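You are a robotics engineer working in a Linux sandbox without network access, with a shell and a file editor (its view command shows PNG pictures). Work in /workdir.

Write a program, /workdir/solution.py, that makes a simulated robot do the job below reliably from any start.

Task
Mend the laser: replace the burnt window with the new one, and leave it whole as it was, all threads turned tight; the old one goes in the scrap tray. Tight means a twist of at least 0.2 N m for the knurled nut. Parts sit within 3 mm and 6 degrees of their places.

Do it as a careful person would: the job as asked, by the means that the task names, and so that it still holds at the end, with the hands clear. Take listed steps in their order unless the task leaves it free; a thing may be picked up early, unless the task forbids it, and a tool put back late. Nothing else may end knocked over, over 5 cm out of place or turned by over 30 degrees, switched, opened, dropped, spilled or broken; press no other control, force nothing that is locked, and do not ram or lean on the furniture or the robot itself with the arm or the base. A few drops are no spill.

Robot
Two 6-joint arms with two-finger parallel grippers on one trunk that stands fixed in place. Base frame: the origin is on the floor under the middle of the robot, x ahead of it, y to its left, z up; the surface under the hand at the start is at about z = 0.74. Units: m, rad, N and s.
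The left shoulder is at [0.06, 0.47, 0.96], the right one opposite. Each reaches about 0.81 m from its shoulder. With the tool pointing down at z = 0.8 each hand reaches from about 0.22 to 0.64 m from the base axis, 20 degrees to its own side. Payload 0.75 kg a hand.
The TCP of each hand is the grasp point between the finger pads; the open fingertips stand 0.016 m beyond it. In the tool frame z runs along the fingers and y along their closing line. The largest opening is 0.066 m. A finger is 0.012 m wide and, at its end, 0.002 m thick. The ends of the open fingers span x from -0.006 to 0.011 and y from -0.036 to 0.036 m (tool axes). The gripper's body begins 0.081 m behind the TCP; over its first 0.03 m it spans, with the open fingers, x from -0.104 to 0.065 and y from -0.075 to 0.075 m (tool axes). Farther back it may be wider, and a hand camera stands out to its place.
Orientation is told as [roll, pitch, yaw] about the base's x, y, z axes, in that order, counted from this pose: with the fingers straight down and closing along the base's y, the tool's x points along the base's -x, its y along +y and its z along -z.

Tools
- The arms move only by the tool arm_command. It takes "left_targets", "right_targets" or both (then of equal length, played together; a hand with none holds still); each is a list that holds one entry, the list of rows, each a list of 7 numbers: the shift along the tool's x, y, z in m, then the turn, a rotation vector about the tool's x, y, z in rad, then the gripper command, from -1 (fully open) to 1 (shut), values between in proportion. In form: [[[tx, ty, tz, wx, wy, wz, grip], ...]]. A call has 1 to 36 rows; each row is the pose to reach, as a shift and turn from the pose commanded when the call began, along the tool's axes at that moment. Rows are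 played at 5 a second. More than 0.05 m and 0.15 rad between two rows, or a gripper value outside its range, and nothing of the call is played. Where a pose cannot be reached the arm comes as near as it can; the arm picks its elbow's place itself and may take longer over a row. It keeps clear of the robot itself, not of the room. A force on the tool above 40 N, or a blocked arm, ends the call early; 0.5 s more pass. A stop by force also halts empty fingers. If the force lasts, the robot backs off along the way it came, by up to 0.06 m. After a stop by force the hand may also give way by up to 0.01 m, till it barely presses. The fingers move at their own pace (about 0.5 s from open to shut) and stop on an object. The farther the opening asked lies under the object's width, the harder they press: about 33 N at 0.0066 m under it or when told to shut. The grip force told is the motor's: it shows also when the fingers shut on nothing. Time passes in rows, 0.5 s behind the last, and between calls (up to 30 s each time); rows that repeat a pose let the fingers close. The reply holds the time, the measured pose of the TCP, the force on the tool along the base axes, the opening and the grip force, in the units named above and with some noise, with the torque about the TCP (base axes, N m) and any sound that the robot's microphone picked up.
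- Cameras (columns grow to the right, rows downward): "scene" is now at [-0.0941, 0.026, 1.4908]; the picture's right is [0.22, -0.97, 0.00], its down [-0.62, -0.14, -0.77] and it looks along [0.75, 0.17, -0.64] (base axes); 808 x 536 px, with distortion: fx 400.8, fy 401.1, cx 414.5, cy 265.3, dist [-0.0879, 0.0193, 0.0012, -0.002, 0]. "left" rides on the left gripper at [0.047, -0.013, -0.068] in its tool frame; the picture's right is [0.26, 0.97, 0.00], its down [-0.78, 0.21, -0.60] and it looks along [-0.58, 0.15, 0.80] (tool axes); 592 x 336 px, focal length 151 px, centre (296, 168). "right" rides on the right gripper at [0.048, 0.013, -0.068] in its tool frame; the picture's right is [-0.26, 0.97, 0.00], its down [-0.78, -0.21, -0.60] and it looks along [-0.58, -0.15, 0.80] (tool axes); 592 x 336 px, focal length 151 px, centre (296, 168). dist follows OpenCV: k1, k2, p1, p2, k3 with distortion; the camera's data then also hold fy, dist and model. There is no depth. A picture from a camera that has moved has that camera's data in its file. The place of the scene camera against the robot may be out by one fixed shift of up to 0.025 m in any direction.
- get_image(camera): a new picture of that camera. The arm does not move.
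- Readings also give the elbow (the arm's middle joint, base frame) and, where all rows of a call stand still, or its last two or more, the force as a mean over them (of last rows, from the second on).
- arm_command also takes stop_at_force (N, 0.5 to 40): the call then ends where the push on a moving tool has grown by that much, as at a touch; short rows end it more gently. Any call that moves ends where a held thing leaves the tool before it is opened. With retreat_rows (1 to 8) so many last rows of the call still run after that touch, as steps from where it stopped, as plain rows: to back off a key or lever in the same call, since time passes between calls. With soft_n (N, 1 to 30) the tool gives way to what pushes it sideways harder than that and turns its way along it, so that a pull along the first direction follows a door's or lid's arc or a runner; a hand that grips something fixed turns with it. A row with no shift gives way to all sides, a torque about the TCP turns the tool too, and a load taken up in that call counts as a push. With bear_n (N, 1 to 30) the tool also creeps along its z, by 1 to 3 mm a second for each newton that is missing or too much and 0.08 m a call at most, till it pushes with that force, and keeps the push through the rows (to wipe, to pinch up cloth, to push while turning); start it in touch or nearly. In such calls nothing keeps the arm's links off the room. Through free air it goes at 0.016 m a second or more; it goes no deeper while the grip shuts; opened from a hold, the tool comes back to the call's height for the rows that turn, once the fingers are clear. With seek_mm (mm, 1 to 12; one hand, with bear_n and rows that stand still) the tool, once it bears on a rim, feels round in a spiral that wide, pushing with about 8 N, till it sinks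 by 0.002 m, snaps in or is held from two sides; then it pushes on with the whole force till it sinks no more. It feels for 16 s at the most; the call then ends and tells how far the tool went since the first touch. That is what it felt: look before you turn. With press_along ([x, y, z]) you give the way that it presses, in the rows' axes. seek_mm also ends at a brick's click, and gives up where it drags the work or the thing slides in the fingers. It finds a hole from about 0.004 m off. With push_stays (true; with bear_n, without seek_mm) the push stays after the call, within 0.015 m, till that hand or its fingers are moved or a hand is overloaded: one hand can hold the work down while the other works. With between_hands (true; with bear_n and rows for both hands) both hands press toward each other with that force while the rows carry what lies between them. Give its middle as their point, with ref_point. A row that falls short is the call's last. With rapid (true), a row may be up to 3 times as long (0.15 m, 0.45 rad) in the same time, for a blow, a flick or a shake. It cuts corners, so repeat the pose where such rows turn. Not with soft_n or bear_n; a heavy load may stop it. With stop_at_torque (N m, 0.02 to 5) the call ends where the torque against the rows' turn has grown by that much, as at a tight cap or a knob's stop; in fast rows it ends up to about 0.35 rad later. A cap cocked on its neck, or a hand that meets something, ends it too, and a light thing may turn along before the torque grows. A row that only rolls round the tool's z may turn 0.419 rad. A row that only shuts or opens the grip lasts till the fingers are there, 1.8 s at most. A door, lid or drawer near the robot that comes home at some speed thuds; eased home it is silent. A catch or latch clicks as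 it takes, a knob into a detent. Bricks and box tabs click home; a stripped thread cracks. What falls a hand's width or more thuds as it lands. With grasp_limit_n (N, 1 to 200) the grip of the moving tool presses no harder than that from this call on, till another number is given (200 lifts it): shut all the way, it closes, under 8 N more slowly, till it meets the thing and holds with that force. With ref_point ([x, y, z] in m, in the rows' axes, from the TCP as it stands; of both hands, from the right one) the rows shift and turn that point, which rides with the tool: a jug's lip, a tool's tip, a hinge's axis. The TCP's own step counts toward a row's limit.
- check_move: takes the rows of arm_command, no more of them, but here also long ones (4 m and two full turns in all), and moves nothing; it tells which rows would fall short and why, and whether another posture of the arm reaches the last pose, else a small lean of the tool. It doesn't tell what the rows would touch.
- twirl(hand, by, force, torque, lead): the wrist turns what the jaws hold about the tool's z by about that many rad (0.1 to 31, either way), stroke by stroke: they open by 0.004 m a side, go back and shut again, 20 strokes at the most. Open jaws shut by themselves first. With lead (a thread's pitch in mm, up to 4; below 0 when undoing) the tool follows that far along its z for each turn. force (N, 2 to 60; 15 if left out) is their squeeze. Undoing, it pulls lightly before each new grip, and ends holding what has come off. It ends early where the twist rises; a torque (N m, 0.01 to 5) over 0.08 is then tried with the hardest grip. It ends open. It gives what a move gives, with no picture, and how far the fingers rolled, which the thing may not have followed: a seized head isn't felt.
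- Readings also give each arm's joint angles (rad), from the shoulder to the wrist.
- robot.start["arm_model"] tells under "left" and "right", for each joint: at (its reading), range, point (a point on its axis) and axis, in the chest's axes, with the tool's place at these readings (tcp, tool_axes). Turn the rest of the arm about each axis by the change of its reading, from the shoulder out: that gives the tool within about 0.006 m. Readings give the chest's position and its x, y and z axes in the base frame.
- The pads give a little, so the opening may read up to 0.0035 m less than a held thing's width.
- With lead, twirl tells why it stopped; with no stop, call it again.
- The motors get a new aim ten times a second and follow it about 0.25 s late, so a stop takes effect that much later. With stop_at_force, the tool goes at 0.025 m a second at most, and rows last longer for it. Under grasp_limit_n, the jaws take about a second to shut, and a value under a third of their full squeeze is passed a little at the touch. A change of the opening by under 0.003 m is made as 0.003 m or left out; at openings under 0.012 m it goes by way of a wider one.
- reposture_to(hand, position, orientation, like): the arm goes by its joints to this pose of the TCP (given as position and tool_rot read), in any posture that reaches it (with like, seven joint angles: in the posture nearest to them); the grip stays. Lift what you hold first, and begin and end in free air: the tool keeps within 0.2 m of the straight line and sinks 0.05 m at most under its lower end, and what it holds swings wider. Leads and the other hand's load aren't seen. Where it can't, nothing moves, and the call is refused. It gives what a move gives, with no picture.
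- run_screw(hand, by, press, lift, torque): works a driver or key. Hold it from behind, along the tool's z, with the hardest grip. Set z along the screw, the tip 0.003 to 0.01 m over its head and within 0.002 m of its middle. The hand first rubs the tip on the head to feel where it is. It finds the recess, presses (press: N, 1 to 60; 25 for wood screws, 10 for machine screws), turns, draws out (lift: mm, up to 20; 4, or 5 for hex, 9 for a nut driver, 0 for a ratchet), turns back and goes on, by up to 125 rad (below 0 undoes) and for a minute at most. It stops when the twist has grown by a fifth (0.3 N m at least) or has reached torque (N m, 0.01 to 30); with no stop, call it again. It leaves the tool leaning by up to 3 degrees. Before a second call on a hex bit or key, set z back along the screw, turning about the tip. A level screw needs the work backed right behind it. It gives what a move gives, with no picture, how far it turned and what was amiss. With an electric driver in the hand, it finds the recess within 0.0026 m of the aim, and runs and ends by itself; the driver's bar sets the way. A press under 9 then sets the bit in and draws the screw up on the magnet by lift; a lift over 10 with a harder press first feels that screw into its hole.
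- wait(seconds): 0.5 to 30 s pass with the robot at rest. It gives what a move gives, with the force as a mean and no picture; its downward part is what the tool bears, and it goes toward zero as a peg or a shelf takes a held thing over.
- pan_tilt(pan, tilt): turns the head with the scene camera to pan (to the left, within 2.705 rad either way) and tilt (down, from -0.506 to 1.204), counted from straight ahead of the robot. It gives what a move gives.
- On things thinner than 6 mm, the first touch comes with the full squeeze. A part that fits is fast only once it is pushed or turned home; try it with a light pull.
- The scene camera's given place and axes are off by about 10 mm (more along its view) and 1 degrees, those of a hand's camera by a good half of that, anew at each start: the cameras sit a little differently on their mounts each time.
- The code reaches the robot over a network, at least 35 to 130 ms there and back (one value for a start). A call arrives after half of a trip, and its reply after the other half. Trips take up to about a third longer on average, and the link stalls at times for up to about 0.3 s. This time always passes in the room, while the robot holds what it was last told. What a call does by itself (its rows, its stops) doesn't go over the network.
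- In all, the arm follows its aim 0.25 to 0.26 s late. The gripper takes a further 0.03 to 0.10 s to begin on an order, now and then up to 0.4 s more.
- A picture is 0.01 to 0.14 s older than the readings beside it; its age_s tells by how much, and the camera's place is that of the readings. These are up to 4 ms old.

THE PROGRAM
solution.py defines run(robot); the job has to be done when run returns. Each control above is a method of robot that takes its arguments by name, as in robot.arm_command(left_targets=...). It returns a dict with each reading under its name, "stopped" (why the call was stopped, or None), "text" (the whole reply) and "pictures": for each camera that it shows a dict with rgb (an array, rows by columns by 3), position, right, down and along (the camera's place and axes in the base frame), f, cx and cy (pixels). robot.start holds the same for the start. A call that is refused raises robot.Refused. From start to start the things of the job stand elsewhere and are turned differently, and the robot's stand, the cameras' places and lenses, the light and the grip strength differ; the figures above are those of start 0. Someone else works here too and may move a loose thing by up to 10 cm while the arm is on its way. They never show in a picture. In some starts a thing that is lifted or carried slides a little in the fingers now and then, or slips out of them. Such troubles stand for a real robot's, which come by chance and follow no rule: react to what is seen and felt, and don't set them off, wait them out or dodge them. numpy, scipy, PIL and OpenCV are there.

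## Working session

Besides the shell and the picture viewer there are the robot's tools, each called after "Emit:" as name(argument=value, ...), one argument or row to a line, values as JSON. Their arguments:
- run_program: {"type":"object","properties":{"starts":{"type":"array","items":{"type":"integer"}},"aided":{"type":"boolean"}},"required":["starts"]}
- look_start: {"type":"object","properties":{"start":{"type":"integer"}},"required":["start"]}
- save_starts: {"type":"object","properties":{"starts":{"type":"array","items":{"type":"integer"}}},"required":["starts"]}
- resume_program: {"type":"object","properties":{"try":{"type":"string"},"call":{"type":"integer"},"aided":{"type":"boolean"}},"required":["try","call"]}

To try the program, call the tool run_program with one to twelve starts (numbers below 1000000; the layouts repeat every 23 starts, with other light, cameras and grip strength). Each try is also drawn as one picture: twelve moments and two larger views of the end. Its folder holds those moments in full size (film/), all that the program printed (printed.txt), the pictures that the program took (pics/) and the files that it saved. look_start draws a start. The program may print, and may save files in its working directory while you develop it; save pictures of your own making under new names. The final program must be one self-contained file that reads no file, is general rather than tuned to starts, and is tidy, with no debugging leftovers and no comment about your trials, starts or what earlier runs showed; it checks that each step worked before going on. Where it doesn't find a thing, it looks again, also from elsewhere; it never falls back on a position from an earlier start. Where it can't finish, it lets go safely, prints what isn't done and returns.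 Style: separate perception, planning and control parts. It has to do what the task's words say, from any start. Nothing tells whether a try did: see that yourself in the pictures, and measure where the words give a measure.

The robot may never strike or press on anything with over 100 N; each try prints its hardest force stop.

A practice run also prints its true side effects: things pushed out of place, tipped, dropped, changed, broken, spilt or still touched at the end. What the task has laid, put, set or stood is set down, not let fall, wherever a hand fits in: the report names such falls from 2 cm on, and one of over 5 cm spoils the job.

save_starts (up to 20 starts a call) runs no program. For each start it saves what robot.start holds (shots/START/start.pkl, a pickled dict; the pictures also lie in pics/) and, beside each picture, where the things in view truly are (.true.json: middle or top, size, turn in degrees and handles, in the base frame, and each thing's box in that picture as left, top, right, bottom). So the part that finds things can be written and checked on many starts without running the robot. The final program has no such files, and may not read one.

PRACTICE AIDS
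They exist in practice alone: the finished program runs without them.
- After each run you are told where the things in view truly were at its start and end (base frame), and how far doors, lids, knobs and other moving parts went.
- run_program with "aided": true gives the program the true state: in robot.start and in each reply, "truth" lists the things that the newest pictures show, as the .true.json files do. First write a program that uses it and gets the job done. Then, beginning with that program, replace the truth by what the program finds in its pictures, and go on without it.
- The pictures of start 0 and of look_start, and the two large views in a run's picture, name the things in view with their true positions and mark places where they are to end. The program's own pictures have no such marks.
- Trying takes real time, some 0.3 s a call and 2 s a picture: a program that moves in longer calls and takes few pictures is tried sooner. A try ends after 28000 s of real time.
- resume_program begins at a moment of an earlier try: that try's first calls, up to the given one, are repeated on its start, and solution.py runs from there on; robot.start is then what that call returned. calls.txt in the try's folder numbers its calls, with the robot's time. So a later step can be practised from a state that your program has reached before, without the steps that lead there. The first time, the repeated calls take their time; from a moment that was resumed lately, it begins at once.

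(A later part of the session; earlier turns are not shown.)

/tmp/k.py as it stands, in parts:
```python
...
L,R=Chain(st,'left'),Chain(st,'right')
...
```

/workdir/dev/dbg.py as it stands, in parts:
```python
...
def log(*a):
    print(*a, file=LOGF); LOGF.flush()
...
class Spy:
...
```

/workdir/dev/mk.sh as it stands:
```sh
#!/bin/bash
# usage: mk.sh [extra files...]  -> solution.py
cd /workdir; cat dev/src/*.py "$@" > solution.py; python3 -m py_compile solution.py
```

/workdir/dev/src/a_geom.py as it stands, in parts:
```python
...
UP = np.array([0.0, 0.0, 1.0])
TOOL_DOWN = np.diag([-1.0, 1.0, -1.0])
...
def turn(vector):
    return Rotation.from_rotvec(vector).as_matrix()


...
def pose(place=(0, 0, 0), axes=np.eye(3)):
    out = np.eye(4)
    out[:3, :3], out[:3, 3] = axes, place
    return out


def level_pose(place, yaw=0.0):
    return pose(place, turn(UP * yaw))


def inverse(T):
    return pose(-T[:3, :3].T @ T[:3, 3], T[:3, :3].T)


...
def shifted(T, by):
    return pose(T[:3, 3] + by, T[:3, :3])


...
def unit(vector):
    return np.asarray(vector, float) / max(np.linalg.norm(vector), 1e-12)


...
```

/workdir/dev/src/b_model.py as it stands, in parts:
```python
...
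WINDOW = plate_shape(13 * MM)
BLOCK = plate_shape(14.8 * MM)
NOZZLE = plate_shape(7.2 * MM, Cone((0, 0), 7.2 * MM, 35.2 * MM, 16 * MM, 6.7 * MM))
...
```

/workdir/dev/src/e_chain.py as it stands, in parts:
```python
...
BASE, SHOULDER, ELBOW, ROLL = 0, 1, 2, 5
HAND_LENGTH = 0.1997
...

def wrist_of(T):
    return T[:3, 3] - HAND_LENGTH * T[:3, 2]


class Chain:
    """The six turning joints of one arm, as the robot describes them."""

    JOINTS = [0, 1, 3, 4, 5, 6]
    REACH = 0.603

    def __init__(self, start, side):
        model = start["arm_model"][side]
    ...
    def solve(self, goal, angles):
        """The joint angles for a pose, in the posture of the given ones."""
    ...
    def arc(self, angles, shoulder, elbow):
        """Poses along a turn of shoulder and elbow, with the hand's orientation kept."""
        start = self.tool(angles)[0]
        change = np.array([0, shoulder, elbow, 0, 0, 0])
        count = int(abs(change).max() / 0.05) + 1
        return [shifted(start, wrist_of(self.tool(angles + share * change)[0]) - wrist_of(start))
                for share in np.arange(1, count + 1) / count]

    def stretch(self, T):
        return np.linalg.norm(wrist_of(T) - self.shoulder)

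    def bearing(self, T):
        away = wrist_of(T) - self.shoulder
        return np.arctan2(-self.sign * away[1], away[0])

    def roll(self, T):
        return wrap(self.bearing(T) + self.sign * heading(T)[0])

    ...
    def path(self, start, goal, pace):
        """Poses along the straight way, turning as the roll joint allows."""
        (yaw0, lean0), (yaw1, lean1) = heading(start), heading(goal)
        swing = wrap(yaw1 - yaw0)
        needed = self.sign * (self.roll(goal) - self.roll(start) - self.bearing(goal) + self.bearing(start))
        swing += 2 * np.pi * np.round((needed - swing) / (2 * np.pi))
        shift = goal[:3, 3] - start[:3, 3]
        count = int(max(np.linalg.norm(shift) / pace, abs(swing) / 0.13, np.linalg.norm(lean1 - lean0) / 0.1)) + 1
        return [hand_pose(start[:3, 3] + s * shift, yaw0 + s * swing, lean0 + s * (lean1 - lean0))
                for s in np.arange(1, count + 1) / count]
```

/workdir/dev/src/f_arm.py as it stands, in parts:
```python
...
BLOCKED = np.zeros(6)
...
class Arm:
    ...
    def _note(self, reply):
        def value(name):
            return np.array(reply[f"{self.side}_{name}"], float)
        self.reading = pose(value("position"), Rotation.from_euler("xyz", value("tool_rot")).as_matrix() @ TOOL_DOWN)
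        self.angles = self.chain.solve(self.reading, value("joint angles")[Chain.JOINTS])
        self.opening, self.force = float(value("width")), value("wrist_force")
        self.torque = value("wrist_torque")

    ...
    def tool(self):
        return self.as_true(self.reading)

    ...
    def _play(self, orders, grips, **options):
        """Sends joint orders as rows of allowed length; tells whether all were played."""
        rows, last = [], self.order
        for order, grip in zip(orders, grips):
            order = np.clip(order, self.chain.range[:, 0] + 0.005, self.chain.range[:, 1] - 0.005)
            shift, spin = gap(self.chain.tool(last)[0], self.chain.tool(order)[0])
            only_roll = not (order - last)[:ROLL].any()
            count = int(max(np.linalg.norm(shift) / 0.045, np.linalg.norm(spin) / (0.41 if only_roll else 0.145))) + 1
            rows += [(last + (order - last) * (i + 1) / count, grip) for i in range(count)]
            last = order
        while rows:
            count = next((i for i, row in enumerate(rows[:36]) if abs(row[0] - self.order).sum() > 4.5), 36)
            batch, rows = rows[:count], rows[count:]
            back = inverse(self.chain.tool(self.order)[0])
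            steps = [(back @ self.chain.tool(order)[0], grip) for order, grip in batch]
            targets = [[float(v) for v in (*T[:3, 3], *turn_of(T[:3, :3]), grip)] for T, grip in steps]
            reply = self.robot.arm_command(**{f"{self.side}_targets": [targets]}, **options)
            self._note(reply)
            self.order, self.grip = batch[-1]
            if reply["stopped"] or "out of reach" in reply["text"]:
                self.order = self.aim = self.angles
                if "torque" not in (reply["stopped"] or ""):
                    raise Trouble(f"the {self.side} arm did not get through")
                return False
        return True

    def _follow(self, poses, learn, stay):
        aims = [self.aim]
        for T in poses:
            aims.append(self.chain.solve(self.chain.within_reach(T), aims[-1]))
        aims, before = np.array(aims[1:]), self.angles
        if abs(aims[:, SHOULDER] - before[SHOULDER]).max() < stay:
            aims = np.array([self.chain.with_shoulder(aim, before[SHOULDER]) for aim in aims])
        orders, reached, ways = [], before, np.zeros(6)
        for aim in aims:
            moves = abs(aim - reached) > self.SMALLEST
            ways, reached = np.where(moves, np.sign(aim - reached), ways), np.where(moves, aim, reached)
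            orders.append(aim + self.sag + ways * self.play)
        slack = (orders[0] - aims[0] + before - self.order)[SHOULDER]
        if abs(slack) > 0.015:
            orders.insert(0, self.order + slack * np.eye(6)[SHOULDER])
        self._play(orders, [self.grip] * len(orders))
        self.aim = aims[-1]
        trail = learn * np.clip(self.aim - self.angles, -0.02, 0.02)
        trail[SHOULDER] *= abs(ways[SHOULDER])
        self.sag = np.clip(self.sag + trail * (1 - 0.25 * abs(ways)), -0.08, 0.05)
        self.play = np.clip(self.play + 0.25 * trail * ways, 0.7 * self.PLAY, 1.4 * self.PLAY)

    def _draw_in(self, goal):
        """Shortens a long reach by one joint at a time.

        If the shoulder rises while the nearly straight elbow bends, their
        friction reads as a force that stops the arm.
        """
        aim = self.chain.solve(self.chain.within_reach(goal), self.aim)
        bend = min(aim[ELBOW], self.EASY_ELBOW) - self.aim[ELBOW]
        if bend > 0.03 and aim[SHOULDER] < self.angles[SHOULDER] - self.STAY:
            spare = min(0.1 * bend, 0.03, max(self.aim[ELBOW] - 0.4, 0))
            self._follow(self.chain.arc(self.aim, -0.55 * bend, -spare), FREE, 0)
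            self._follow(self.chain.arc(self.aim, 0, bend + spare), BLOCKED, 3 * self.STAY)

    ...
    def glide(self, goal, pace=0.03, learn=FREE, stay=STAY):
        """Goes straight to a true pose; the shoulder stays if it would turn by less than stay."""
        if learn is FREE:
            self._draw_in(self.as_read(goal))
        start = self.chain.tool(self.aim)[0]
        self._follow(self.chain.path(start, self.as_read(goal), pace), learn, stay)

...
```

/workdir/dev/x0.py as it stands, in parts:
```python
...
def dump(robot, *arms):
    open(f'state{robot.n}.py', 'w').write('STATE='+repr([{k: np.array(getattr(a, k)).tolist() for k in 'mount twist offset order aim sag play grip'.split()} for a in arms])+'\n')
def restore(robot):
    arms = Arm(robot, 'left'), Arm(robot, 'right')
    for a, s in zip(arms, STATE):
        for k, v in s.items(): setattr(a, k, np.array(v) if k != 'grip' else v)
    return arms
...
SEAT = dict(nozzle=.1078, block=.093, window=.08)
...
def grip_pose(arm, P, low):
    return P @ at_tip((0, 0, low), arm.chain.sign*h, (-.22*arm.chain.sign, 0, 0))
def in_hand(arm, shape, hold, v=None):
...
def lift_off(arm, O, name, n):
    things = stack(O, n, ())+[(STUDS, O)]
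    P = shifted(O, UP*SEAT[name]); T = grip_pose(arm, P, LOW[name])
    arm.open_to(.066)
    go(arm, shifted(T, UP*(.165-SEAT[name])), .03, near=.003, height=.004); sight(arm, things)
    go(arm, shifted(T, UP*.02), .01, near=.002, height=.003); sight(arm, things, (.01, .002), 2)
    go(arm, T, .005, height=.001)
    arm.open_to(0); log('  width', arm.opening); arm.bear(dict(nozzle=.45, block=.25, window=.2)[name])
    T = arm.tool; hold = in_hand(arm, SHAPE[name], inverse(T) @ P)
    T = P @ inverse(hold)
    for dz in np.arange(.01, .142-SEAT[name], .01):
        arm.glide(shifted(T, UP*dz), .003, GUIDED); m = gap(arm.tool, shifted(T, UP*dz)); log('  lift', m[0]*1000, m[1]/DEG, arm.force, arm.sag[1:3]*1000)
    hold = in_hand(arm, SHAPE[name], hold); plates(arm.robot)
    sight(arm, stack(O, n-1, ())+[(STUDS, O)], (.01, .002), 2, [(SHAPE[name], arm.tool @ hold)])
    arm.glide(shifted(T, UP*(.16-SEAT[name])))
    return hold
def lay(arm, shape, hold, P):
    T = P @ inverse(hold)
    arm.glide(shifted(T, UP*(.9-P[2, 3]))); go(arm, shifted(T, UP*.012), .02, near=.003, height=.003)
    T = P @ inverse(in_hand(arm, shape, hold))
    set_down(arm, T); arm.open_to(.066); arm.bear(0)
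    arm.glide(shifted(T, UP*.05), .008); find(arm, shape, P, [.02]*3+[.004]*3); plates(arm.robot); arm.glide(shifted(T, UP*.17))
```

```bash
cd /workdir; grep -v "^#" runs/027_start0/log.txt | cut -c1-190 | sed 's/sag.*//; s/spread.*at/at/; s/spread.*//'; ls runs/027_start0 runs/027_start0/pics | grep -v json | tr '\n' ' '; tail -2 runs/027_start0/calls.txt
```

```text
  go True 0 [-0.5  0.5 -0.1] [-0.  -0.3 -0.2] 
  sight 0.88 444 twist [ 1.  -0.2 -0.7] offset [ 0.6  0.2 -1.3]
  go True 1 [-0.6  1.2 -1.7] [-0.   0.2  0.1] 
  sight 0.84 323 twist [ 1.  -0.1 -0.6] offset [ 0.9  0.7 -1.5]
  go True 3 [ 0.6  0.1 -0.1] [-0.3 -0.3 -0.1] 
  width 0.0437
  inhand 0.81 153 change [-0.  -0.1  0. ] [-0.9 -0.1 -0.2] 
  lift [-1.  -0.2 -1.1] [-0.2  0.1  0. ] [-7.2  7.3 -7.3] [-37.9 -11.7]
  lift [-0.2 -0.   1.1] [-0.4 -0.3  0.2] [-8.7  9.7 -9. ] [-37.9 -12.6]
  lift [-0.2 -0.3  4.6] [-0.6 -0.4  0. ] [ 2.8 -3.2 -9.8] [-46.3  -9. ]
  inhand 0.8 153 change [-0.1  0.   0. ] [-0.   0.  -0.1] 
    [('new ', [550.0, -143.0, 746.0], 44.0, 0), ('air ', [443.0, 10.0, 840.0], -90.0, 0), ('copp', [443.0, 11.0, 890.0], -90.0, 1), ('burn', [443.0, 10.0, 826.0], -90.0, 0)]
  sight 0.9 77 twist [ 1.  -0.2 -0.6] offset [ 0.9  0.5 -1.3]
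runs/027_start0: calls.txt film film.png log.txt pics pics.pkl printed.txt solution.py  runs/027_start0/pics: 233_left.png 236_left.png 243_left.png 247_left.png 248_left.png 210 329.5 s arm_command
211 330.9 s arm_command
```

```bash
cd /workdir; tail -3 runs/027_start0/log.txt | cut -c1-400; cat > /tmp/k4.py <<'EOF'
exec(open('/tmp/k.py').read().split("print(L.points")[0])
import re,glob,sys
def arr(s): return np.array([float(x) for x in s.split()])
for a in open(sys.argv[1]).read().split('\n')[-int(sys.argv[2]):]:
    if a.startswith('#') and ' arm ' in a:
        c=L if ' arm l' in a else R
        p=arr(re.search(r' p\[([^\]]*)',a)[1])/1000; r=np.radians(arr(re.search(r' r\[([^\]]*)',a)[1])); F=arr(re.search(r' F\[([^\]]*)',a)[1])
        T=pose(p,Rotation.from_euler('xyz',r).as_matrix()@TOOL_DOWN)
        q=c.solve(T,np.array([c.bearing(T),.6,1.2,0,1.3,c.roll(T)])); J=c.tool(q)[1]
        t2=J.T@np.r_[F,np.cross(wrist_of(T)-p,F)]
        print(a.split()[0],a.split()[4],'q',q[:3].round(3).tolist(),'stretch',round(c.stretch(T)*1000),'F',np.linalg.norm(F).round(),'tau',t2[:3],'STOP' if 'stopped' in a else '')
EOF
python3 /tmp/k4.py runs/027_start0/log.txt 22;  python3 /tmp/k4.py runs/026_start0/log.txt 12
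```

```text
  sight 0.9 77 twist [ 1.  -0.2 -0.6] offset [ 0.9  0.5 -1.3]
#20 t330 arm l 1r [  5.7   0.7 -26.4] g1.00  p[441.8  17.5 917.1] r[ 0.9 12.9 91. ] F[ 10.9 -11.8  -8.1] T[-4.  7. -4.] w43.7 gf32.9  
#21 t331 arm l 5r [  -4.1   32.  -125.6] g1.00  p[431.9  29.2 921.8] r[ 3.6  9.7 92. ] F[ 7.2 -6.9  1. ] T[13. 24. -2.] w43.7 gf33.0 stopped in row 4 (left hand): the force on the tool passed its limit at 40 N (the readings are from after the stop); the commanded pose is now the measured one 
#10 2r q [0.816, 0.846, 0.901] stretch 569 F 2.0 tau [-0.2 -0.5 -0.5] 
#11 1r q [0.815, 0.846, 0.905] stretch 568 F 13.0 tau [ 0.1  0.2 -1.2] 
#12 1r q [0.818, 0.845, 0.906] stretch 568 F 4.0 tau [-0.3 -0.2  0.3] 
#13 2r q [0.817, 0.845, 0.906] stretch 568 F 8.0 tau [-0.4 -0.8 -1.2] 
#15 4r q [0.815, 0.844, 0.87] stretch 572 F 13.0 tau [0.1 2.9 2.6] 
#16 4r q [0.815, 0.844, 0.842] stretch 575 F 16.0 tau [-0.2  3.5  3.1] 
#17 5r q [0.815, 0.844, 0.821] stretch 577 F 11.0 tau [0.1 6.1 2.8] 
#20 1r q [0.815, 0.823, 0.776] stretch 581 F 18.0 tau [0.1 7.  2.3] 
#21 5r q [0.815, 0.814, 0.772] stretch 581 F 10.0 tau [-0.3  1.  -0.3] STOP
#16 1r q [0.815, 0.83, 0.778] stretch 580 F 12.0 tau [0.3 7.  3.3] 
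#17 7r q [0.815, 0.879, 0.448] stretch 601 F 28.0 tau [ 0.  -0.   1.1] 
#18 19r q [0.815, 0.861, 0.568] stretch 595 F 21.0 tau [0.1 2.6 2.4] STOP
#19 13r q [0.816, 0.837, 0.632] stretch 592 F 18.0 tau [-0.   1.5  1.9] STOP
```

```bash
cd /workdir; cat > dev/x1.py <<'EOF'
def run(robot):
    robot = Spy(robot)
    L, R = restore(robot)
    O = pose((.443, .01, .74))
    hold = lift_off(L, O, 'nozzle', 3)
    a = L; dump(robot, L, R)
    base = a.order.copy(); e = np.eye(6)
    def show(tag):
        T, J = a.chain.tool(a.angles); tau = J.T @ np.r_[a.force, np.cross(wrist_of(T)-T[:3, 3], a.force)]
        log('  T', tag, 'q', ((a.angles-q0)*1000)[[1, 2, 4]], 'dev', ((a.angles-a.order)*1000)[[1, 2, 4]], 'tau', tau[1:3], round(np.linalg.norm(a.force)))
    q0 = a.angles.copy(); show('start')
    for k in range(1, 9):
        a._play([base-e[1]*.008*k+e[4]*.008*k], [1]); show('step')
    base = a.order.copy()
    for v in (.005, .01, .02, .03, .045):
        n = int(.12/v)
        try: a._play([base+(e[4]-e[1])*v*i for i in range(1, n+1)], [1]*n); show(f'up {v}')
        except Trouble: show(f'STOP {v}')
        o = a.order.copy(); G = base+e[1]*.06
        a._play([o+(G-o)*i/10 for i in range(1, 11)], [1]*10); show('down')
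        a._play([base]*2, [1]*2); show('edge')
EOF
dev/mk.sh dev/dbg.py dev/x0.py dev/st.py dev/x1.py
```

```text
(no output)
```

Emit:
resume_program(
  try="024_start0",
  call=190,
  aided=true,
)

```text
start 0: the program crashed; ended at 335 s after 26 calls; force stops 1, the hardest at 40 N; side effects: head nozzle is still touched; picture: runs/028_start0/film.png
truly, at the start (base frame, m): new window middle [0.55, -0.143, 0.746], turned 44.0 degrees; air jet block middle [0.443, 0.01, 0.84], turned -90.0 degrees; copper nozzle middle [0.443, 0.01, 0.865], turned -90.0 degrees; knurled nut middle [0.443, 0.058, 0.868], turned -90.0 degrees; knurled nut middle [0.443, -0.038, 0.868], turned -90.0 degrees; burnt window middle [0.443, 0.01, 0.826], turned -90.0 degrees; scrap tray top [0.448, 0.28, 0.744], turned -90.0 degrees; clean pad middle [0.428, -0.24, 0.742], turned -90.0 degrees; scrap tray middle [0.448, 0.28, 0.755], turned -90.0 degrees
truly, at the end (base frame, m): new window middle [0.55, -0.143, 0.746], turned 44.0 degrees; air jet block middle [0.443, 0.01, 0.84], turned -90.0 degrees; copper nozzle middle [0.442, 0.014, 0.903], turned -90.0 degrees; knurled nut middle [0.552, 0.169, 0.753], turned 101.0 degrees; knurled nut middle [0.32, -0.14, 0.753], turned -169.0 degrees; burnt window middle [0.443, 0.01, 0.826], turned -90.0 degrees; scrap tray top [0.448, 0.28, 0.744], turned -90.0 degrees; scrap tray middle [0.448, 0.28, 0.755], turned -90.0 degrees; clean pad middle [0.428, -0.24, 0.742], turned -90.0 degrees; leaflet middle [0.751, 0.091, 0.873], turned -86.0 degrees
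Traceback (most recent call last):
  File "solution.py", line 904, in run
    a._play([base-e[1]*.008*k+e[4]*.008*k], [1]); show('step')
    ~~~~~~~^^^^^^^^^^^^^^^^^^^^^^^^^^^^^^^^^^^^^
  File "solution.py", line 655, in _play
    raise Trouble(f"the {self.side} arm did not get through")
<run_path>.Trouble: the left arm did not get through
```

```bash
cd /workdir; grep "^  T" runs/028_start0/log.txt; ls runs/028_start0
```

```text
  T start q [0. 0. 0.] dev [103.1  16.8  -2.4] tau [11.2  4.1] 25
  T step q [-0.7 -4.9  9.5] dev [110.4  11.9  -0.8] tau [11.9  4. ] 29
  T step q [-1.1 -5.4 17.3] dev [118.   11.4  -1. ] tau [12.9  3.7] 37
calls.txt
film
film.png
log.txt
pics
pics.pkl
printed.txt
solution.py
state23.py
```

```bash
cd /workdir; grep "lift \|inhand\|width\|copp" runs/028_start0/log.txt | cut -c1-170; python3 /tmp/k4.py runs/028_start0/log.txt 26; tail -8 runs/028_start0/log.txt | grep "^#" | cut -c1-150; python3 /tmp/k4.py runs/025_start0/log.txt 18
```

```text
  width 0.0437
  inhand 0.77 153 change [-0. -0. -0.] [ 0.  -0.1 -0.2] spread [0.4 0.5 0.2] [0.2 0.2 0.3]
  lift [ 0.5 -0.7  3.9] [-0.6 -0.2 -0.1] [-8.4  8.2 -8.6] [-40.5  -4.5]
  lift [ 0.1 -0.5  8.9] [-0.6 -0.3 -0.2] [ 11.3 -13.2  -9.5] [-48.5  -4.4]
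  lift [ 0.9 -0.7 13.9] [-0.8 -0.5  0.1] [ 10.2  -9.9 -16. ] [-58.3  -6.5]
  inhand 0.78 153 change [-0.1 -0.1 -0. ] [0. 0. 0.] spread [0.4 0.5 0.2] [0.2 0.1 0.3]
    [('new ', [550.0, -143.0, 746.0], 44.0, 0), ('air ', [443.0, 10.0, 840.0], -90.0, 0), ('copp', [442.0, 11.0, 881.0], -90.0, 1), ('burn', [443.0, 10.0, 826.0], -90.0, 
#14 1r q [0.816, 0.847, 0.898] stretch 569 F 11.0 tau [-0.4 -0.9 -1.5] 
#15 1r q [0.817, 0.848, 0.902] stretch 569 F 12.0 tau [ 0.  -0.  -1.2] 
#16 2r q [0.816, 0.844, 0.914] stretch 567 F 6.0 tau [ 0.3 -0.5 -0.9] 
#18 5r q [0.817, 0.844, 0.891] stretch 570 F 15.0 tau [0.3 3.6 3.1] 
#19 5r q [0.816, 0.843, 0.876] stretch 571 F 20.0 tau [0.4 7.2 2.1] 
#20 4r q [0.817, 0.84, 0.864] stretch 572 F 21.0 tau [-0.4 10.6  4.2] 
#23 1r q [0.816, 0.838, 0.798] stretch 579 F 25.0 tau [-0.  11.2  4.1] 
#24 1r q [0.815, 0.836, 0.795] stretch 579 F 29.0 tau [ 0.3 11.9  4. ] 
#25 1r q [0.815, 0.836, 0.794] stretch 579 F 37.0 tau [ 0.2 12.9  3.7] 
#26 1r q [0.816, 0.835, 0.795] stretch 579 F 8.0 tau [ 0.1  1.2 -0.1] STOP
#23 t332 arm l 1r [  7.2  -1.7 -29.5] g1.00  p[441.8  17.6 902. ] r[ 1.2 12.4 91.2] F[ 14.2 -15.  -14.9] T[-18.  -8.   0.] w43.7 gf32.4  
#24 t333 arm l 1r [ 0.2  0.9 -4.6] g1.00  p[441.5  18.4 903.7] r[ 1.3 12.2 91.3] F[ 16.8 -18.7 -14.9] T[-19. -15.   2.] w43.7 gf32.5  
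#25 t334 arm l 1r [ 0.2  0.9 -4.6] g1.00  p[440.6  19.5 903.9] r[ 1.6 11.9 91.4] F[ 23.1 -25.1 -14.5] T[-19. -15.   4.] w43.7 gf33.3  
#26 t335 arm l 1r [ 0.2  0.9 -4.6] g1.00  p[440.6  20.1 903.8] r[ 1.5 11.7 91.4] F[ 5.4 -5.9 -0.1] T[16. 26. -4.] w43.7 gf33.0 stopped in row 1 (left 
#17 2r q [0.817, 0.847, 0.902] stretch 569 F 14.0 tau [-0.   1.5 -0.7] 
#19 4r q [0.816, 0.846, 0.887] stretch 570 F 13.0 tau [1.  5.1 3.4] 
#20 5r q [0.817, 0.843, 0.859] stretch 573 F 12.0 tau [-0.5  6.6  2.8] 
#21 4r q [0.816, 0.833, 0.843] stretch 574 F 12.0 tau [-0.4  7.1  3.5] 
#24 1r q [0.816, 0.825, 0.774] stretch 581 F 12.0 tau [-0.2  6.8  3.2] 
#25 6r q [0.824, 0.705, 1.122] stretch 542 F 14.0 tau [0.1 7.2 3. ] STOP
```

```bash
cd /workdir; cp runs/028_start0/state23.py dev/st2.py; cat > dev/x1.py <<'EOF'
def run(robot):
    robot = Spy(robot)
    L, R = restore(robot)
    a = L; e = np.eye(6)
    def show(tag):
        T, J = a.chain.tool(a.angles); tau = J.T @ np.r_[a.force, np.cross(wrist_of(T)-T[:3, 3], a.force)]
        log('  T', tag, 'q', ((a.angles)*1000)[[1, 2]].round(), 'dev', ((a.angles-a.order)*1000)[[1, 2]].round(), 'tau', tau[1:3], round(np.linalg.norm(a.force)))
    def move(G, n):
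        o = a.order.copy(); a._play([o+(G-o)*i/n for i in range(1, n+1)], [1]*n)
    G = a.order.copy(); G[1] = a.angles[1]-.045; move(G, 2); show('mid')
    move(a.order+e[0]*.22, 8); show('base')
    move(a.order+(e[2]-e[4])*.36, 12); show('elbow')
    try:
        for k in range(14): move(a.order+(e[4]-e[1])*.008, 1); show('step')
        move(a.order+(e[2]-e[4])*.15, 8); show('elbow')
        a._note(robot.wait(seconds=10)); show('wait')
        for k in range(8): move(a.order+(e[4]-e[1])*.008, 1); show('step')
        move(a.order+(e[4]-e[1])*.1, 10); show('ramp')
    except Trouble: show('STOP')
EOF
dev/mk.sh dev/dbg.py dev/x0.py dev/st2.py dev/x1.py; sed -n 205,216p runs/028_start0/calls.txt
```

```text
205 324.5 s arm_command
206 325.7 s arm_command
207 325.8 s get_image
208 327.6 s arm_command
209 329.2 s arm_command
210 330.7 s arm_command
211 330.8 s get_image
212 331.0 s get_image
213 332.0 s arm_command
214 332.8 s arm_command
215 333.8 s arm_command
216 334.7 s arm_command
```

Emit:
resume_program(
  try="028_start0",
  call=213,
  aided=true,
)

```text
start 0: the program ran to its end; ended at 372 s after 28 calls; force stops 0; side effects: head nozzle is still touched; picture: runs/029_start0/film.png
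truly, at the start (base frame, m): new window middle [0.55, -0.143, 0.746], turned 44.0 degrees; air jet block middle [0.443, 0.01, 0.84], turned -90.0 degrees; copper nozzle middle [0.443, 0.01, 0.865], turned -90.0 degrees; knurled nut middle [0.443, 0.058, 0.868], turned -90.0 degrees; knurled nut middle [0.443, -0.038, 0.868], turned -90.0 degrees; burnt window middle [0.443, 0.01, 0.826], turned -90.0 degrees; scrap tray top [0.448, 0.28, 0.744], turned -90.0 degrees; clean pad middle [0.428, -0.24, 0.742], turned -90.0 degrees; scrap tray middle [0.448, 0.28, 0.755], turned -90.0 degrees
truly, at the end (base frame, m): new window middle [0.55, -0.143, 0.746], turned 44.0 degrees; air jet block middle [0.443, 0.01, 0.84], turned -90.0 degrees; copper nozzle middle [0.304, -0.003, 0.889], turned -100.0 degrees; knurled nut middle [0.552, 0.169, 0.753], turned 101.0 degrees; knurled nut middle [0.32, -0.14, 0.753], turned -169.0 degrees; burnt window middle [0.443, 0.01, 0.826], turned -90.0 degrees; scrap tray top [0.448, 0.28, 0.744], turned -90.0 degrees; clean pad middle [0.428, -0.24, 0.742], turned -90.0 degrees; scrap tray middle [0.448, 0.28, 0.755], turned -90.0 degrees
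```

```bash
cd /workdir; grep "^  T" runs/029_start0/log.txt
```

```text
  T mid q [836. 790.] dev [44.  8.] tau [3.3 2.8] 14
  T base q [838. 801.] dev [45. 18.] tau [4.4 0.5] 21
  T elbow q [ 839. 1148.] dev [47.  6.] tau [ 3.8 -0.3] 17
  T step q [ 839. 1149.] dev [55.  6.] tau [5.9 1. ] 18
  T step q [ 840. 1148.] dev [63.  5.] tau [5.9 1.4] 15
  T step q [ 836. 1151.] dev [68.  9.] tau [6.4 1.1] 19
  T step q [ 827. 1148.] dev [67.  5.] tau [6.6 0.8] 21
  T step q [ 821. 1152.] dev [69.  9.] tau [7.  1.8] 18
  T step q [ 810. 1150.] dev [66.  7.] tau [6.5 1. ] 20
  T step q [ 806. 1150.] dev [69.  7.] tau [7.1 1.7] 19
  T step q [ 793. 1151.] dev [64.  8.] tau [6.5 0.5] 23
  T step q [ 789. 1150.] dev [68.  7.] tau [7.2 1.9] 18
  T step q [ 779. 1153.] dev [67. 10.] tau [6.8 1.3] 20
  T step q [ 773. 1150.] dev [69.  7.] tau [6.7 2.4] 14
  T step q [ 764. 1151.] dev [68.  8.] tau [7. 2.] 17
  T step q [ 755. 1150.] dev [66.  8.] tau [6.9 1.4] 19
  T step q [ 748. 1151.] dev [67.  9.] tau [6.7 2. ] 16
  T elbow q [ 742. 1297.] dev [61.  4.] tau [ 5.9 -0.1] 22
  T wait q [ 735. 1302.] dev [54. 10.] tau [5.1 0.6] 16
  T step q [ 734. 1302.] dev [62. 10.] tau [6.8 1.2] 19
  T step q [ 729. 1301.] dev [65.  8.] tau [6.8 1.7] 17
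  T step q [ 722. 1300.] dev [66.  7.] tau [6.7 1.5] 17
  T step q [ 715. 1302.] dev [66.  9.] tau [6.8 2.1] 15
  T step q [ 706. 1301.] dev [65.  8.] tau [6.8 2.6] 14
  T step q [ 699. 1299.] dev [66.  6.] tau [7.  1.3] 19
  T step q [ 691. 1300.] dev [67.  8.] tau [6.7 2. ] 15
  T step q [ 682. 1299.] dev [66.  7.] tau [6.3 2.2] 13
  T ramp q [ 585. 1297.] dev [68.  4.] tau [6.2 2.5] 13
```

```bash
cd /workdir
cat > dev/x1.py <<'EOF'
def run(robot):
    robot = Spy(robot)
    L, R = restore(robot)
    a = L; e = np.eye(6)
    def show(tag):
        T, J = a.chain.tool(a.angles); tau = J.T @ np.r_[a.force, np.cross(wrist_of(T)-T[:3, 3], a.force)]
        log('  T', tag, 'q', ((a.angles)*1000)[[1, 2, 4]].round(), 'dev', ((a.angles-a.order)*1000)[[1, 2]].round(), 'tau', tau[1:3], round(np.linalg.norm(a.force)))
    def move(G, n):
        o = a.order.copy(); a._play([o+(G-o)*i/n for i in range(1, n+1)], [1]*n)
    G = a.order.copy(); G[1] = a.angles[1]-.045; move(G, 2); show('mid')
    move(a.order+e[0]*.22, 8); show('base'); base = a.order.copy()
    for tuck in (.6, .4, .25, .12):
        try:
            move(base+e[4]*tuck, 10); show(f'tuck {tuck}')
            for k in range(3): move(a.order-e[1]*.02, 2); show('step')
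            G = a.order.copy(); G[1] = .836-.02; move(G, 6); G[1] = .836-.045; move(G, 2); show('back')
        except Trouble: show('STOP')
EOF
dev/mk.sh dev/dbg.py dev/x0.py dev/st2.py dev/x1.py
```

```text
(no output)
```

Emit:
resume_program(
  try="028_start0",
  call=213,
  aided=true,
)

```text
start 0: the program ran to its end; ended at 370 s after 26 calls; force stops 0; side effects: head nozzle is still touched; picture: runs/030_start0/film.png
truly, at the start (base frame, m): new window middle [0.55, -0.143, 0.746], turned 44.0 degrees; air jet block middle [0.443, 0.01, 0.84], turned -90.0 degrees; copper nozzle middle [0.443, 0.01, 0.865], turned -90.0 degrees; knurled nut middle [0.443, 0.058, 0.868], turned -90.0 degrees; knurled nut middle [0.443, -0.038, 0.868], turned -90.0 degrees; burnt window middle [0.443, 0.01, 0.826], turned -90.0 degrees; scrap tray top [0.448, 0.28, 0.744], turned -90.0 degrees; clean pad middle [0.428, -0.24, 0.742], turned -90.0 degrees; scrap tray middle [0.448, 0.28, 0.755], turned -90.0 degrees
truly, at the end (base frame, m): new window middle [0.55, -0.143, 0.746], turned 44.0 degrees; air jet block middle [0.443, 0.01, 0.84], turned -90.0 degrees; copper nozzle middle [0.323, -0.041, 0.908], turned -103.0 degrees; knurled nut middle [0.552, 0.169, 0.753], turned 101.0 degrees; knurled nut middle [0.32, -0.14, 0.753], turned -169.0 degrees; burnt window middle [0.443, 0.01, 0.826], turned -90.0 degrees; scrap tray top [0.448, 0.28, 0.744], turned -90.0 degrees; clean pad middle [0.428, -0.24, 0.742], turned -90.0 degrees; scrap tray middle [0.448, 0.28, 0.755], turned -90.0 degrees; leaflet middle [0.751, 0.091, 0.873], turned -86.0 degrees
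```

```bash
cd /workdir; grep "^  T" runs/030_start0/log.txt
```

```text
  T mid q [ 836.  790. 1365.] dev [44.  8.] tau [3.3 2.8] 14
  T base q [ 837.  796. 1360.] dev [44. 14.] tau [4.2 1.5] 9
  T tuck 0.6 q [ 837.  788. 1956.] dev [45.  6.] tau [4.3 1.6] 10
  T step q [ 836.  786. 1963.] dev [63.  4.] tau [6.1 3.5] 12
  T step q [ 818.  786. 1959.] dev [66.  4.] tau [6.4 1.2] 25
  T step q [ 799.  787. 1960.] dev [66.  4.] tau [6.3 1.6] 20
  T back q [ 826.  787. 1962.] dev [35.  4.] tau [2.1 2.6] 18
  T tuck 0.4 q [ 827.  787. 1771.] dev [34.  4.] tau [1.5 2.1] 16
  T step q [ 826.  789. 1759.] dev [53.  6.] tau [5.3 2. ] 11
  T step q [ 827.  783. 1770.] dev [74.  1.] tau [6.6 3.2] 11
  T step q [ 807.  783. 1768.] dev [75.  0.] tau [7.2 3.3] 13
  T back q [ 835.  776. 1768.] dev [44. -7.] tau [3.  2.9] 18
  T tuck 0.25 q [ 836.  784. 1619.] dev [44.  1.] tau [2.5 1.6] 6
  T step q [ 834.  787. 1613.] dev [62.  4.] tau [5.6 1.3] 20
  T step q [ 819.  791. 1609.] dev [66.  9.] tau [6.2 0.5] 31
  T step q [ 808.  786. 1615.] dev [75.  4.] tau [6.5 3.1] 11
  T back q [ 834.  785. 1612.] dev [43.  3.] tau [3.7 0.3] 18
  T tuck 0.12 q [ 831.  786. 1494.] dev [39.  3.] tau [2.1 1.7] 8
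  T step q [ 831.  788. 1482.] dev [59.  5.] tau [4.6 0.2] 25
  T step q [ 826.  781. 1486.] dev [74. -2.] tau [6.9 1. ] 30
  T step q [ 804.  786. 1483.] dev [71.  3.] tau [7.  1.5] 25
  T back q [ 826.  790. 1485.] dev [35.  8.] tau [2.6 1.6] 6
```

```bash
cd /workdir; python3 - <<'EOF'
s=open('/workdir/dev/src/e_chain.py').read()
s=s.replace('''def wrist_of(T):
    return T[:3, 3] - HAND_LENGTH * T[:3, 2]
''','''def wrist_of(T):
    return T[:3, 3] - HAND_LENGTH * T[:3, 2]


def shares(steps):
    """How much of a move of so many steps is done after each row, easing in and out."""
    speeds = np.ones(int(steps) + 1)
    if steps > 2:
        speeds = np.r_[0.25, 0.5, 0.75, speeds[2:], 0.65, 0.3]
    return np.cumsum(speeds) / speeds.sum()
''')
s=s.replace('''        count = int(abs(change).max() / 0.05) + 1
        return [shifted(start, wrist_of(self.tool(angles + share * change)[0]) - wrist_of(start))
                for share in np.arange(1, count + 1) / count]
''','''        return [shifted(start, wrist_of(self.tool(angles + share * change)[0]) - wrist_of(start))
                for share in shares(max(abs(shoulder) / 0.035, abs(elbow) / 0.07))]

    def tuck(self, T, by):
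        """Poses that swing the hand toward the shoulder about the wrist."""
        axis = unit(np.cross(UP, wrist_of(T) - self.shoulder))
        about = pose(wrist_of(T))
        return [about @ pose(axes=turn(axis * by * share)) @ inverse(about) @ T for share in shares(by / 0.1)]

    def radius(self, T):
        return np.linalg.norm((T[:3, 3] - self.shoulder)[:2])
''')
s=s.replace('''        count = int(max(np.linalg.norm(shift) / pace, abs(swing) / 0.13, np.linalg.norm(lean1 - lean0) / 0.1)) + 1
''','''        steps = max(np.linalg.norm(shift) / pace, abs(swing) / 0.125, np.linalg.norm(lean1 - lean0) / 0.1)
''').replace("for s in np.arange(1, count + 1) / count]","for s in shares(steps)]")
open('/workdir/dev/src/e_chain.py','w').write(s)
s=open('/workdir/dev/src/f_arm.py').read()
s=s.replace('''            count = int(max(np.linalg.norm(shift) / 0.045, np.linalg.norm(spin) / (0.41 if only_roll else 0.145))) + 1
''','''            count = 1 + int(max(np.linalg.norm(shift) / 0.045, np.linalg.norm(spin) / (0.41 if only_roll else 0.145),
                                abs(order - last)[SHOULDER] / 0.07, abs(order - last)[ELBOW] / 0.1))
''')
s=s.replace('''        if abs(aims[:, SHOULDER] - before[SHOULDER]).max() < stay:
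''','''        sinking = aims[:, SHOULDER] - before[SHOULDER]
        if sinking.max() < stay and -sinking.min() < (0.06 if self._strained() else stay):
''')
s=s.replace('''    def _draw_in(self, goal):''','''    def _strained(self):
        """Whether the load is too far out for the shoulder to raise it."""
        return self.mass > 0.35 and self.chain.radius(self.reading) > 0.57

    def _draw_in(self, goal):''')
s=s.replace('''        if bend > 0.03 and aim[SHOULDER] < self.angles[SHOULDER] - self.STAY:
            spare = min(0.1 * bend, 0.03, max(self.aim[ELBOW] - 0.4, 0))
''','''        rise = self.angles[SHOULDER] - aim[SHOULDER]
        if self._strained():
            if rise < 0.06:
                return
            self._follow(self.chain.tuck(self.chain.tool(self.aim)[0], 0.5), BLOCKED, 0.06)
        if bend > 0.05 and rise > 2 * self.STAY:
            spare = min(0.15 * bend, max(self.aim[ELBOW] - 0.45, 0))
''').replace("-0.55 * bend, -spare","-0.52 * bend, -spare")
open('/workdir/dev/src/f_arm.py','w').write(s)
s=open('/workdir/dev/x0.py').read()
s=s.replace("nozzle=.45","nozzle=.5").replace("arm.glide(shifted(T, UP*(.16-SEAT[name])))","arm.glide(shifted(T, UP*(.153-SEAT[name])), .01)")
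s=s.replace("(-.22*arm.chain.sign","(-.25*arm.chain.sign").replace("UP*(.9-P[2, 3])","UP*(.893-P[2, 3])")
open('/workdir/dev/x0.py','w').write(s)
EOF
cat > dev/x1.py <<'EOF'
def run(robot):
    robot = Spy(robot)
    L, R = restore(robot)
    O = pose((.443, .01, .74))
    lay(L, NOZZLE, lift_off(L, O, 'nozzle', 3), level_pose((.31, .13, .74)))
    lay(L, BLOCK, lift_off(L, O, 'block', 2), level_pose((.31, .30, .74)))
    lay(L, WINDOW, lift_off(L, O, 'window', 1), level_pose((.448, .28, .744)))
    dump(robot, L, R)
    robot.get_image(camera='scene')
EOF
dev/mk.sh dev/dbg.py dev/x0.py dev/st.py dev/x1.py
```

```text
(no output)
```

Emit:
resume_program(
  try="024_start0",
  call=190,
  aided=true,
)

```text
start 0: the program crashed; ended at 425 s after 74 calls; force stops 1, the hardest at 40 N; side effects: head body is still touched; picture: runs/031_start0/film.png
truly, at the start (base frame, m): new window middle [0.55, -0.143, 0.746], turned 44.0 degrees; air jet block middle [0.443, 0.01, 0.84], turned -90.0 degrees; copper nozzle middle [0.443, 0.01, 0.865], turned -90.0 degrees; knurled nut middle [0.443, 0.058, 0.868], turned -90.0 degrees; knurled nut middle [0.443, -0.038, 0.868], turned -90.0 degrees; burnt window middle [0.443, 0.01, 0.826], turned -90.0 degrees; scrap tray top [0.448, 0.28, 0.744], turned -90.0 degrees; clean pad middle [0.428, -0.24, 0.742], turned -90.0 degrees; scrap tray middle [0.448, 0.28, 0.755], turned -90.0 degrees
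truly, at the end (base frame, m): new window middle [0.55, -0.143, 0.746], turned 44.0 degrees; air jet block middle [0.311, 0.298, 0.747], turned -90.0 degrees; copper nozzle middle [0.31, 0.128, 0.758], turned -90.0 degrees; knurled nut middle [0.552, 0.169, 0.753], turned 101.0 degrees; knurled nut middle [0.32, -0.14, 0.753], turned -169.0 degrees; burnt window middle [0.443, 0.01, 0.826], turned -90.0 degrees; scrap tray top [0.448, 0.28, 0.744], turned -90.0 degrees; clean pad middle [0.428, -0.24, 0.742], turned -90.0 degrees; scrap tray middle [0.448, 0.28, 0.755], turned -90.0 degrees; leaflet middle [0.751, 0.091, 0.873], turned -86.0 degrees
Traceback (most recent call last):
  File "solution.py", line 925, in run
    lay(L, WINDOW, lift_off(L, O, 'window', 1), level_pose((.448, .28, .744)))
                   ~~~~~~~~^^^^^^^^^^^^^^^^^^^
  File "solution.py", line 907, in lift_off
    arm.glide(shifted(T, UP*dz), .003, GUIDED); m = gap(arm.tool, shifted(T, UP*dz)); log('  lift', m[0]*1000, m[1]/DEG, arm.force, arm.sag[1:3]*1000)
    ~~~~~~~~~^^^^^^^^^^^^^^^^^^^^^^^^^^^^^^^^^
  File "solution.py", line 734, in glide
    self._follow(self.chain.path(start, self.as_read(goal), pace), learn, stay)
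    ~~~~~~~~~~~~^^^^^^^^^^^^^^^^^^^^^^^^^^^^^^^^^^^^^^^^^^^^^^^^^^^^^^^^^^^^^^^
  File "solution.py", line 692, in _follow
    self._play(orders, [self.grip] * len(orders))
    ~~~~~~~~~~^^^^^^^^^^^^^^^^^^^^^^^^^^^^^^^^^^^
  File "solution.py", line 672, in _play
    raise Trouble(f"the {self.side} arm did not get through")
<run_path>.Trouble: the left arm did not get through
```

```bash
cd /workdir; grep -v "^#" runs/031_start0/log.txt | grep -v "  go True" | cut -c1-190 | sed 's/sag.*//; s/spread.*at/at/; s/spread.*//'; ls runs/031_start0 runs/031_start0/pics | grep -v json | tr '\n' ' '; tail -2 runs/031_start0/calls.txt
```

```text
  sight 0.88 432 twist [ 0.8 -0.2 -0.8] offset [ 0.6  0.3 -1.4]
  sight 0.84 324 twist [ 0.9 -0.1 -0.8] offset [ 0.8  0.7 -1.6]
  width 0.0437
  inhand 0.79 154 change [-0.1 -0.1 -0.2] [ 0.2 -0.2 -0.3] 
  lift [-0.7 -0.4 -3.6] [-0.6 -0.2  0.3] [-9.8  9.5 -8.3] [-41.8 -12.4]
  lift [ 1.  -0.5  1.5] [-0.9 -0.8  0.2] [-7.9  8.9 -8.8] [-41.8 -13.7]
  lift [-0.5 -0.2 -1. ] [-1.  -0.8  0. ] [-3.7  3.2 -8.3] [-41.8 -12.9]
  inhand 0.83 154 change [-0.1  0.   0.1] [-0.1 -0.  -0.1] 
    [('new ', [550.0, -143.0, 746.0], 44.0, 0), ('air ', [443.0, 10.0, 840.0], -90.0, 0), ('copp', [444.0, 10.0, 896.0], -90.0, 1), ('burn', [443.0, 10.0, 826.0], -90.0, 0)]
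  sight 0.9 57 twist [ 1.  -0.2 -0.8] offset [ 0.7  0.9 -1.4]
  inhand 0.78 154 change [0.  0.2 0. ] [-0.  -0.  -0.1] 
  down 0.003 3.3 [-2.2  5.1  8.5]
  down 0.006 6.2 [-3.   4.8 14.2]
  find 0.9 158 change [ 0.2  0.2 -0. ] [ 0.6 -1.5  0.7] at [310.6 128.5 740.7]
    [('new ', [550.0, -143.0, 746.0], 44.0, 0), ('air ', [443.0, 10.0, 840.0], -90.0, 0), ('copp', [310.0, 128.0, 758.0], -90.0, 0), ('burn', [443.0, 10.0, 826.0], -90.0, 0)]
  sight 0.85 327 twist [ 1.  -0.1 -0.9] offset [ 0.8  0.4 -0.5]
  sight 0.86 260 twist [ 0.9 -0.1 -0.8] offset [ 0.6  0.8 -0.7]
  width 0.0433
  inhand 0.85 90 change [ 0.9 -0.1 -0.1] [-0.  -0.  -0.4] 
  lift [ 0.3 -0.6  3.4] [-0.5 -0.3 -0.1] [ 4.1 -5.2 -8.4] [-41.9  -3. ]
  lift [-0.9 -0.3 -1.3] [0.1 0.  0.1] [ 6.2 -7.2 -7.7] [-42.1  -1.9]
  lift [ 1.  -0.7  4.6] [-0.4 -0.5  0.1] [-3.4  2.3 -9.1] [-42.1  -5.8]
  lift [-2.1  0.5 -4. ] [ 0.3  0.6 -0.3] [ 16.7 -15.6  -4.5] [-39.6  -5. ]
  inhand 0.89 90 change [ 0.1 -0.1 -0. ] [-0.  0. -0.] 
    [('new ', [550.0, -143.0, 746.0], 44.0, 0), ('air ', [445.0, 10.0, 885.0], -90.0, 1), ('copp', [310.0, 128.0, 758.0], -90.0, 0), ('burn', [443.0, 10.0, 826.0], -90.0, 0)]
  sight 0.88 43 twist [ 0.9 -0.1 -0.8] offset [ 0.8  0.6 -0.8]
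  inhand 0.9 90 change [ 0.3 -0.  -0.1] [-0.  -0.1 -0.1] 
  down 0.003 1.6 [-5.   1.8  8.2]
  down 0.006 4.4 [-1.8  4.1 14.6]
  find 0.86 98 change [ 0.4 -0.2  0.6] [ 3.1 -0.9 -1.2] at [313.1 299.1 738.8]
    [('new ', [550.0, -143.0, 746.0], 44.0, 0), ('air ', [311.0, 298.0, 747.0], -90.0, 0), ('copp', [310.0, 128.0, 758.0], -90.0, 0), ('burn', [443.0, 10.0, 826.0], -90.0, 0)]
  sight 0.9 393 twist [ 1.2  0.1 -0.7] offset [ 1.2  0.2 -0.9]
  sight 0.86 275 twist [ 1.  -0.1 -0.7] offset [ 0.6  0.8 -1.6]
  width 0.0517
  inhand 0.84 98 change [ 0.5 -0.1 -0.1] [-0.5 -0.1 -0.5] 
  lift [ 0.7  0.1 10.2] [-0.6 -0.1  0.2] [  3.9  -7.6 -16. ] [-42.2  -5.8]
runs/031_start0: calls.txt film film.png log.txt pics pics.pkl printed.txt solution.py  runs/031_start0/pics: 233_left.png 236_left.png 241_left.png 245_left.png 246_left.png 255_left.png 260_left.png 266_left.png 268_left.png 271_left.png 276_left.png 277_left.png 286_left.png 292_left.png 299_left.png 302_left.png 305_left.png 263 424.0 s arm_command
264 425.4 s arm_command
```

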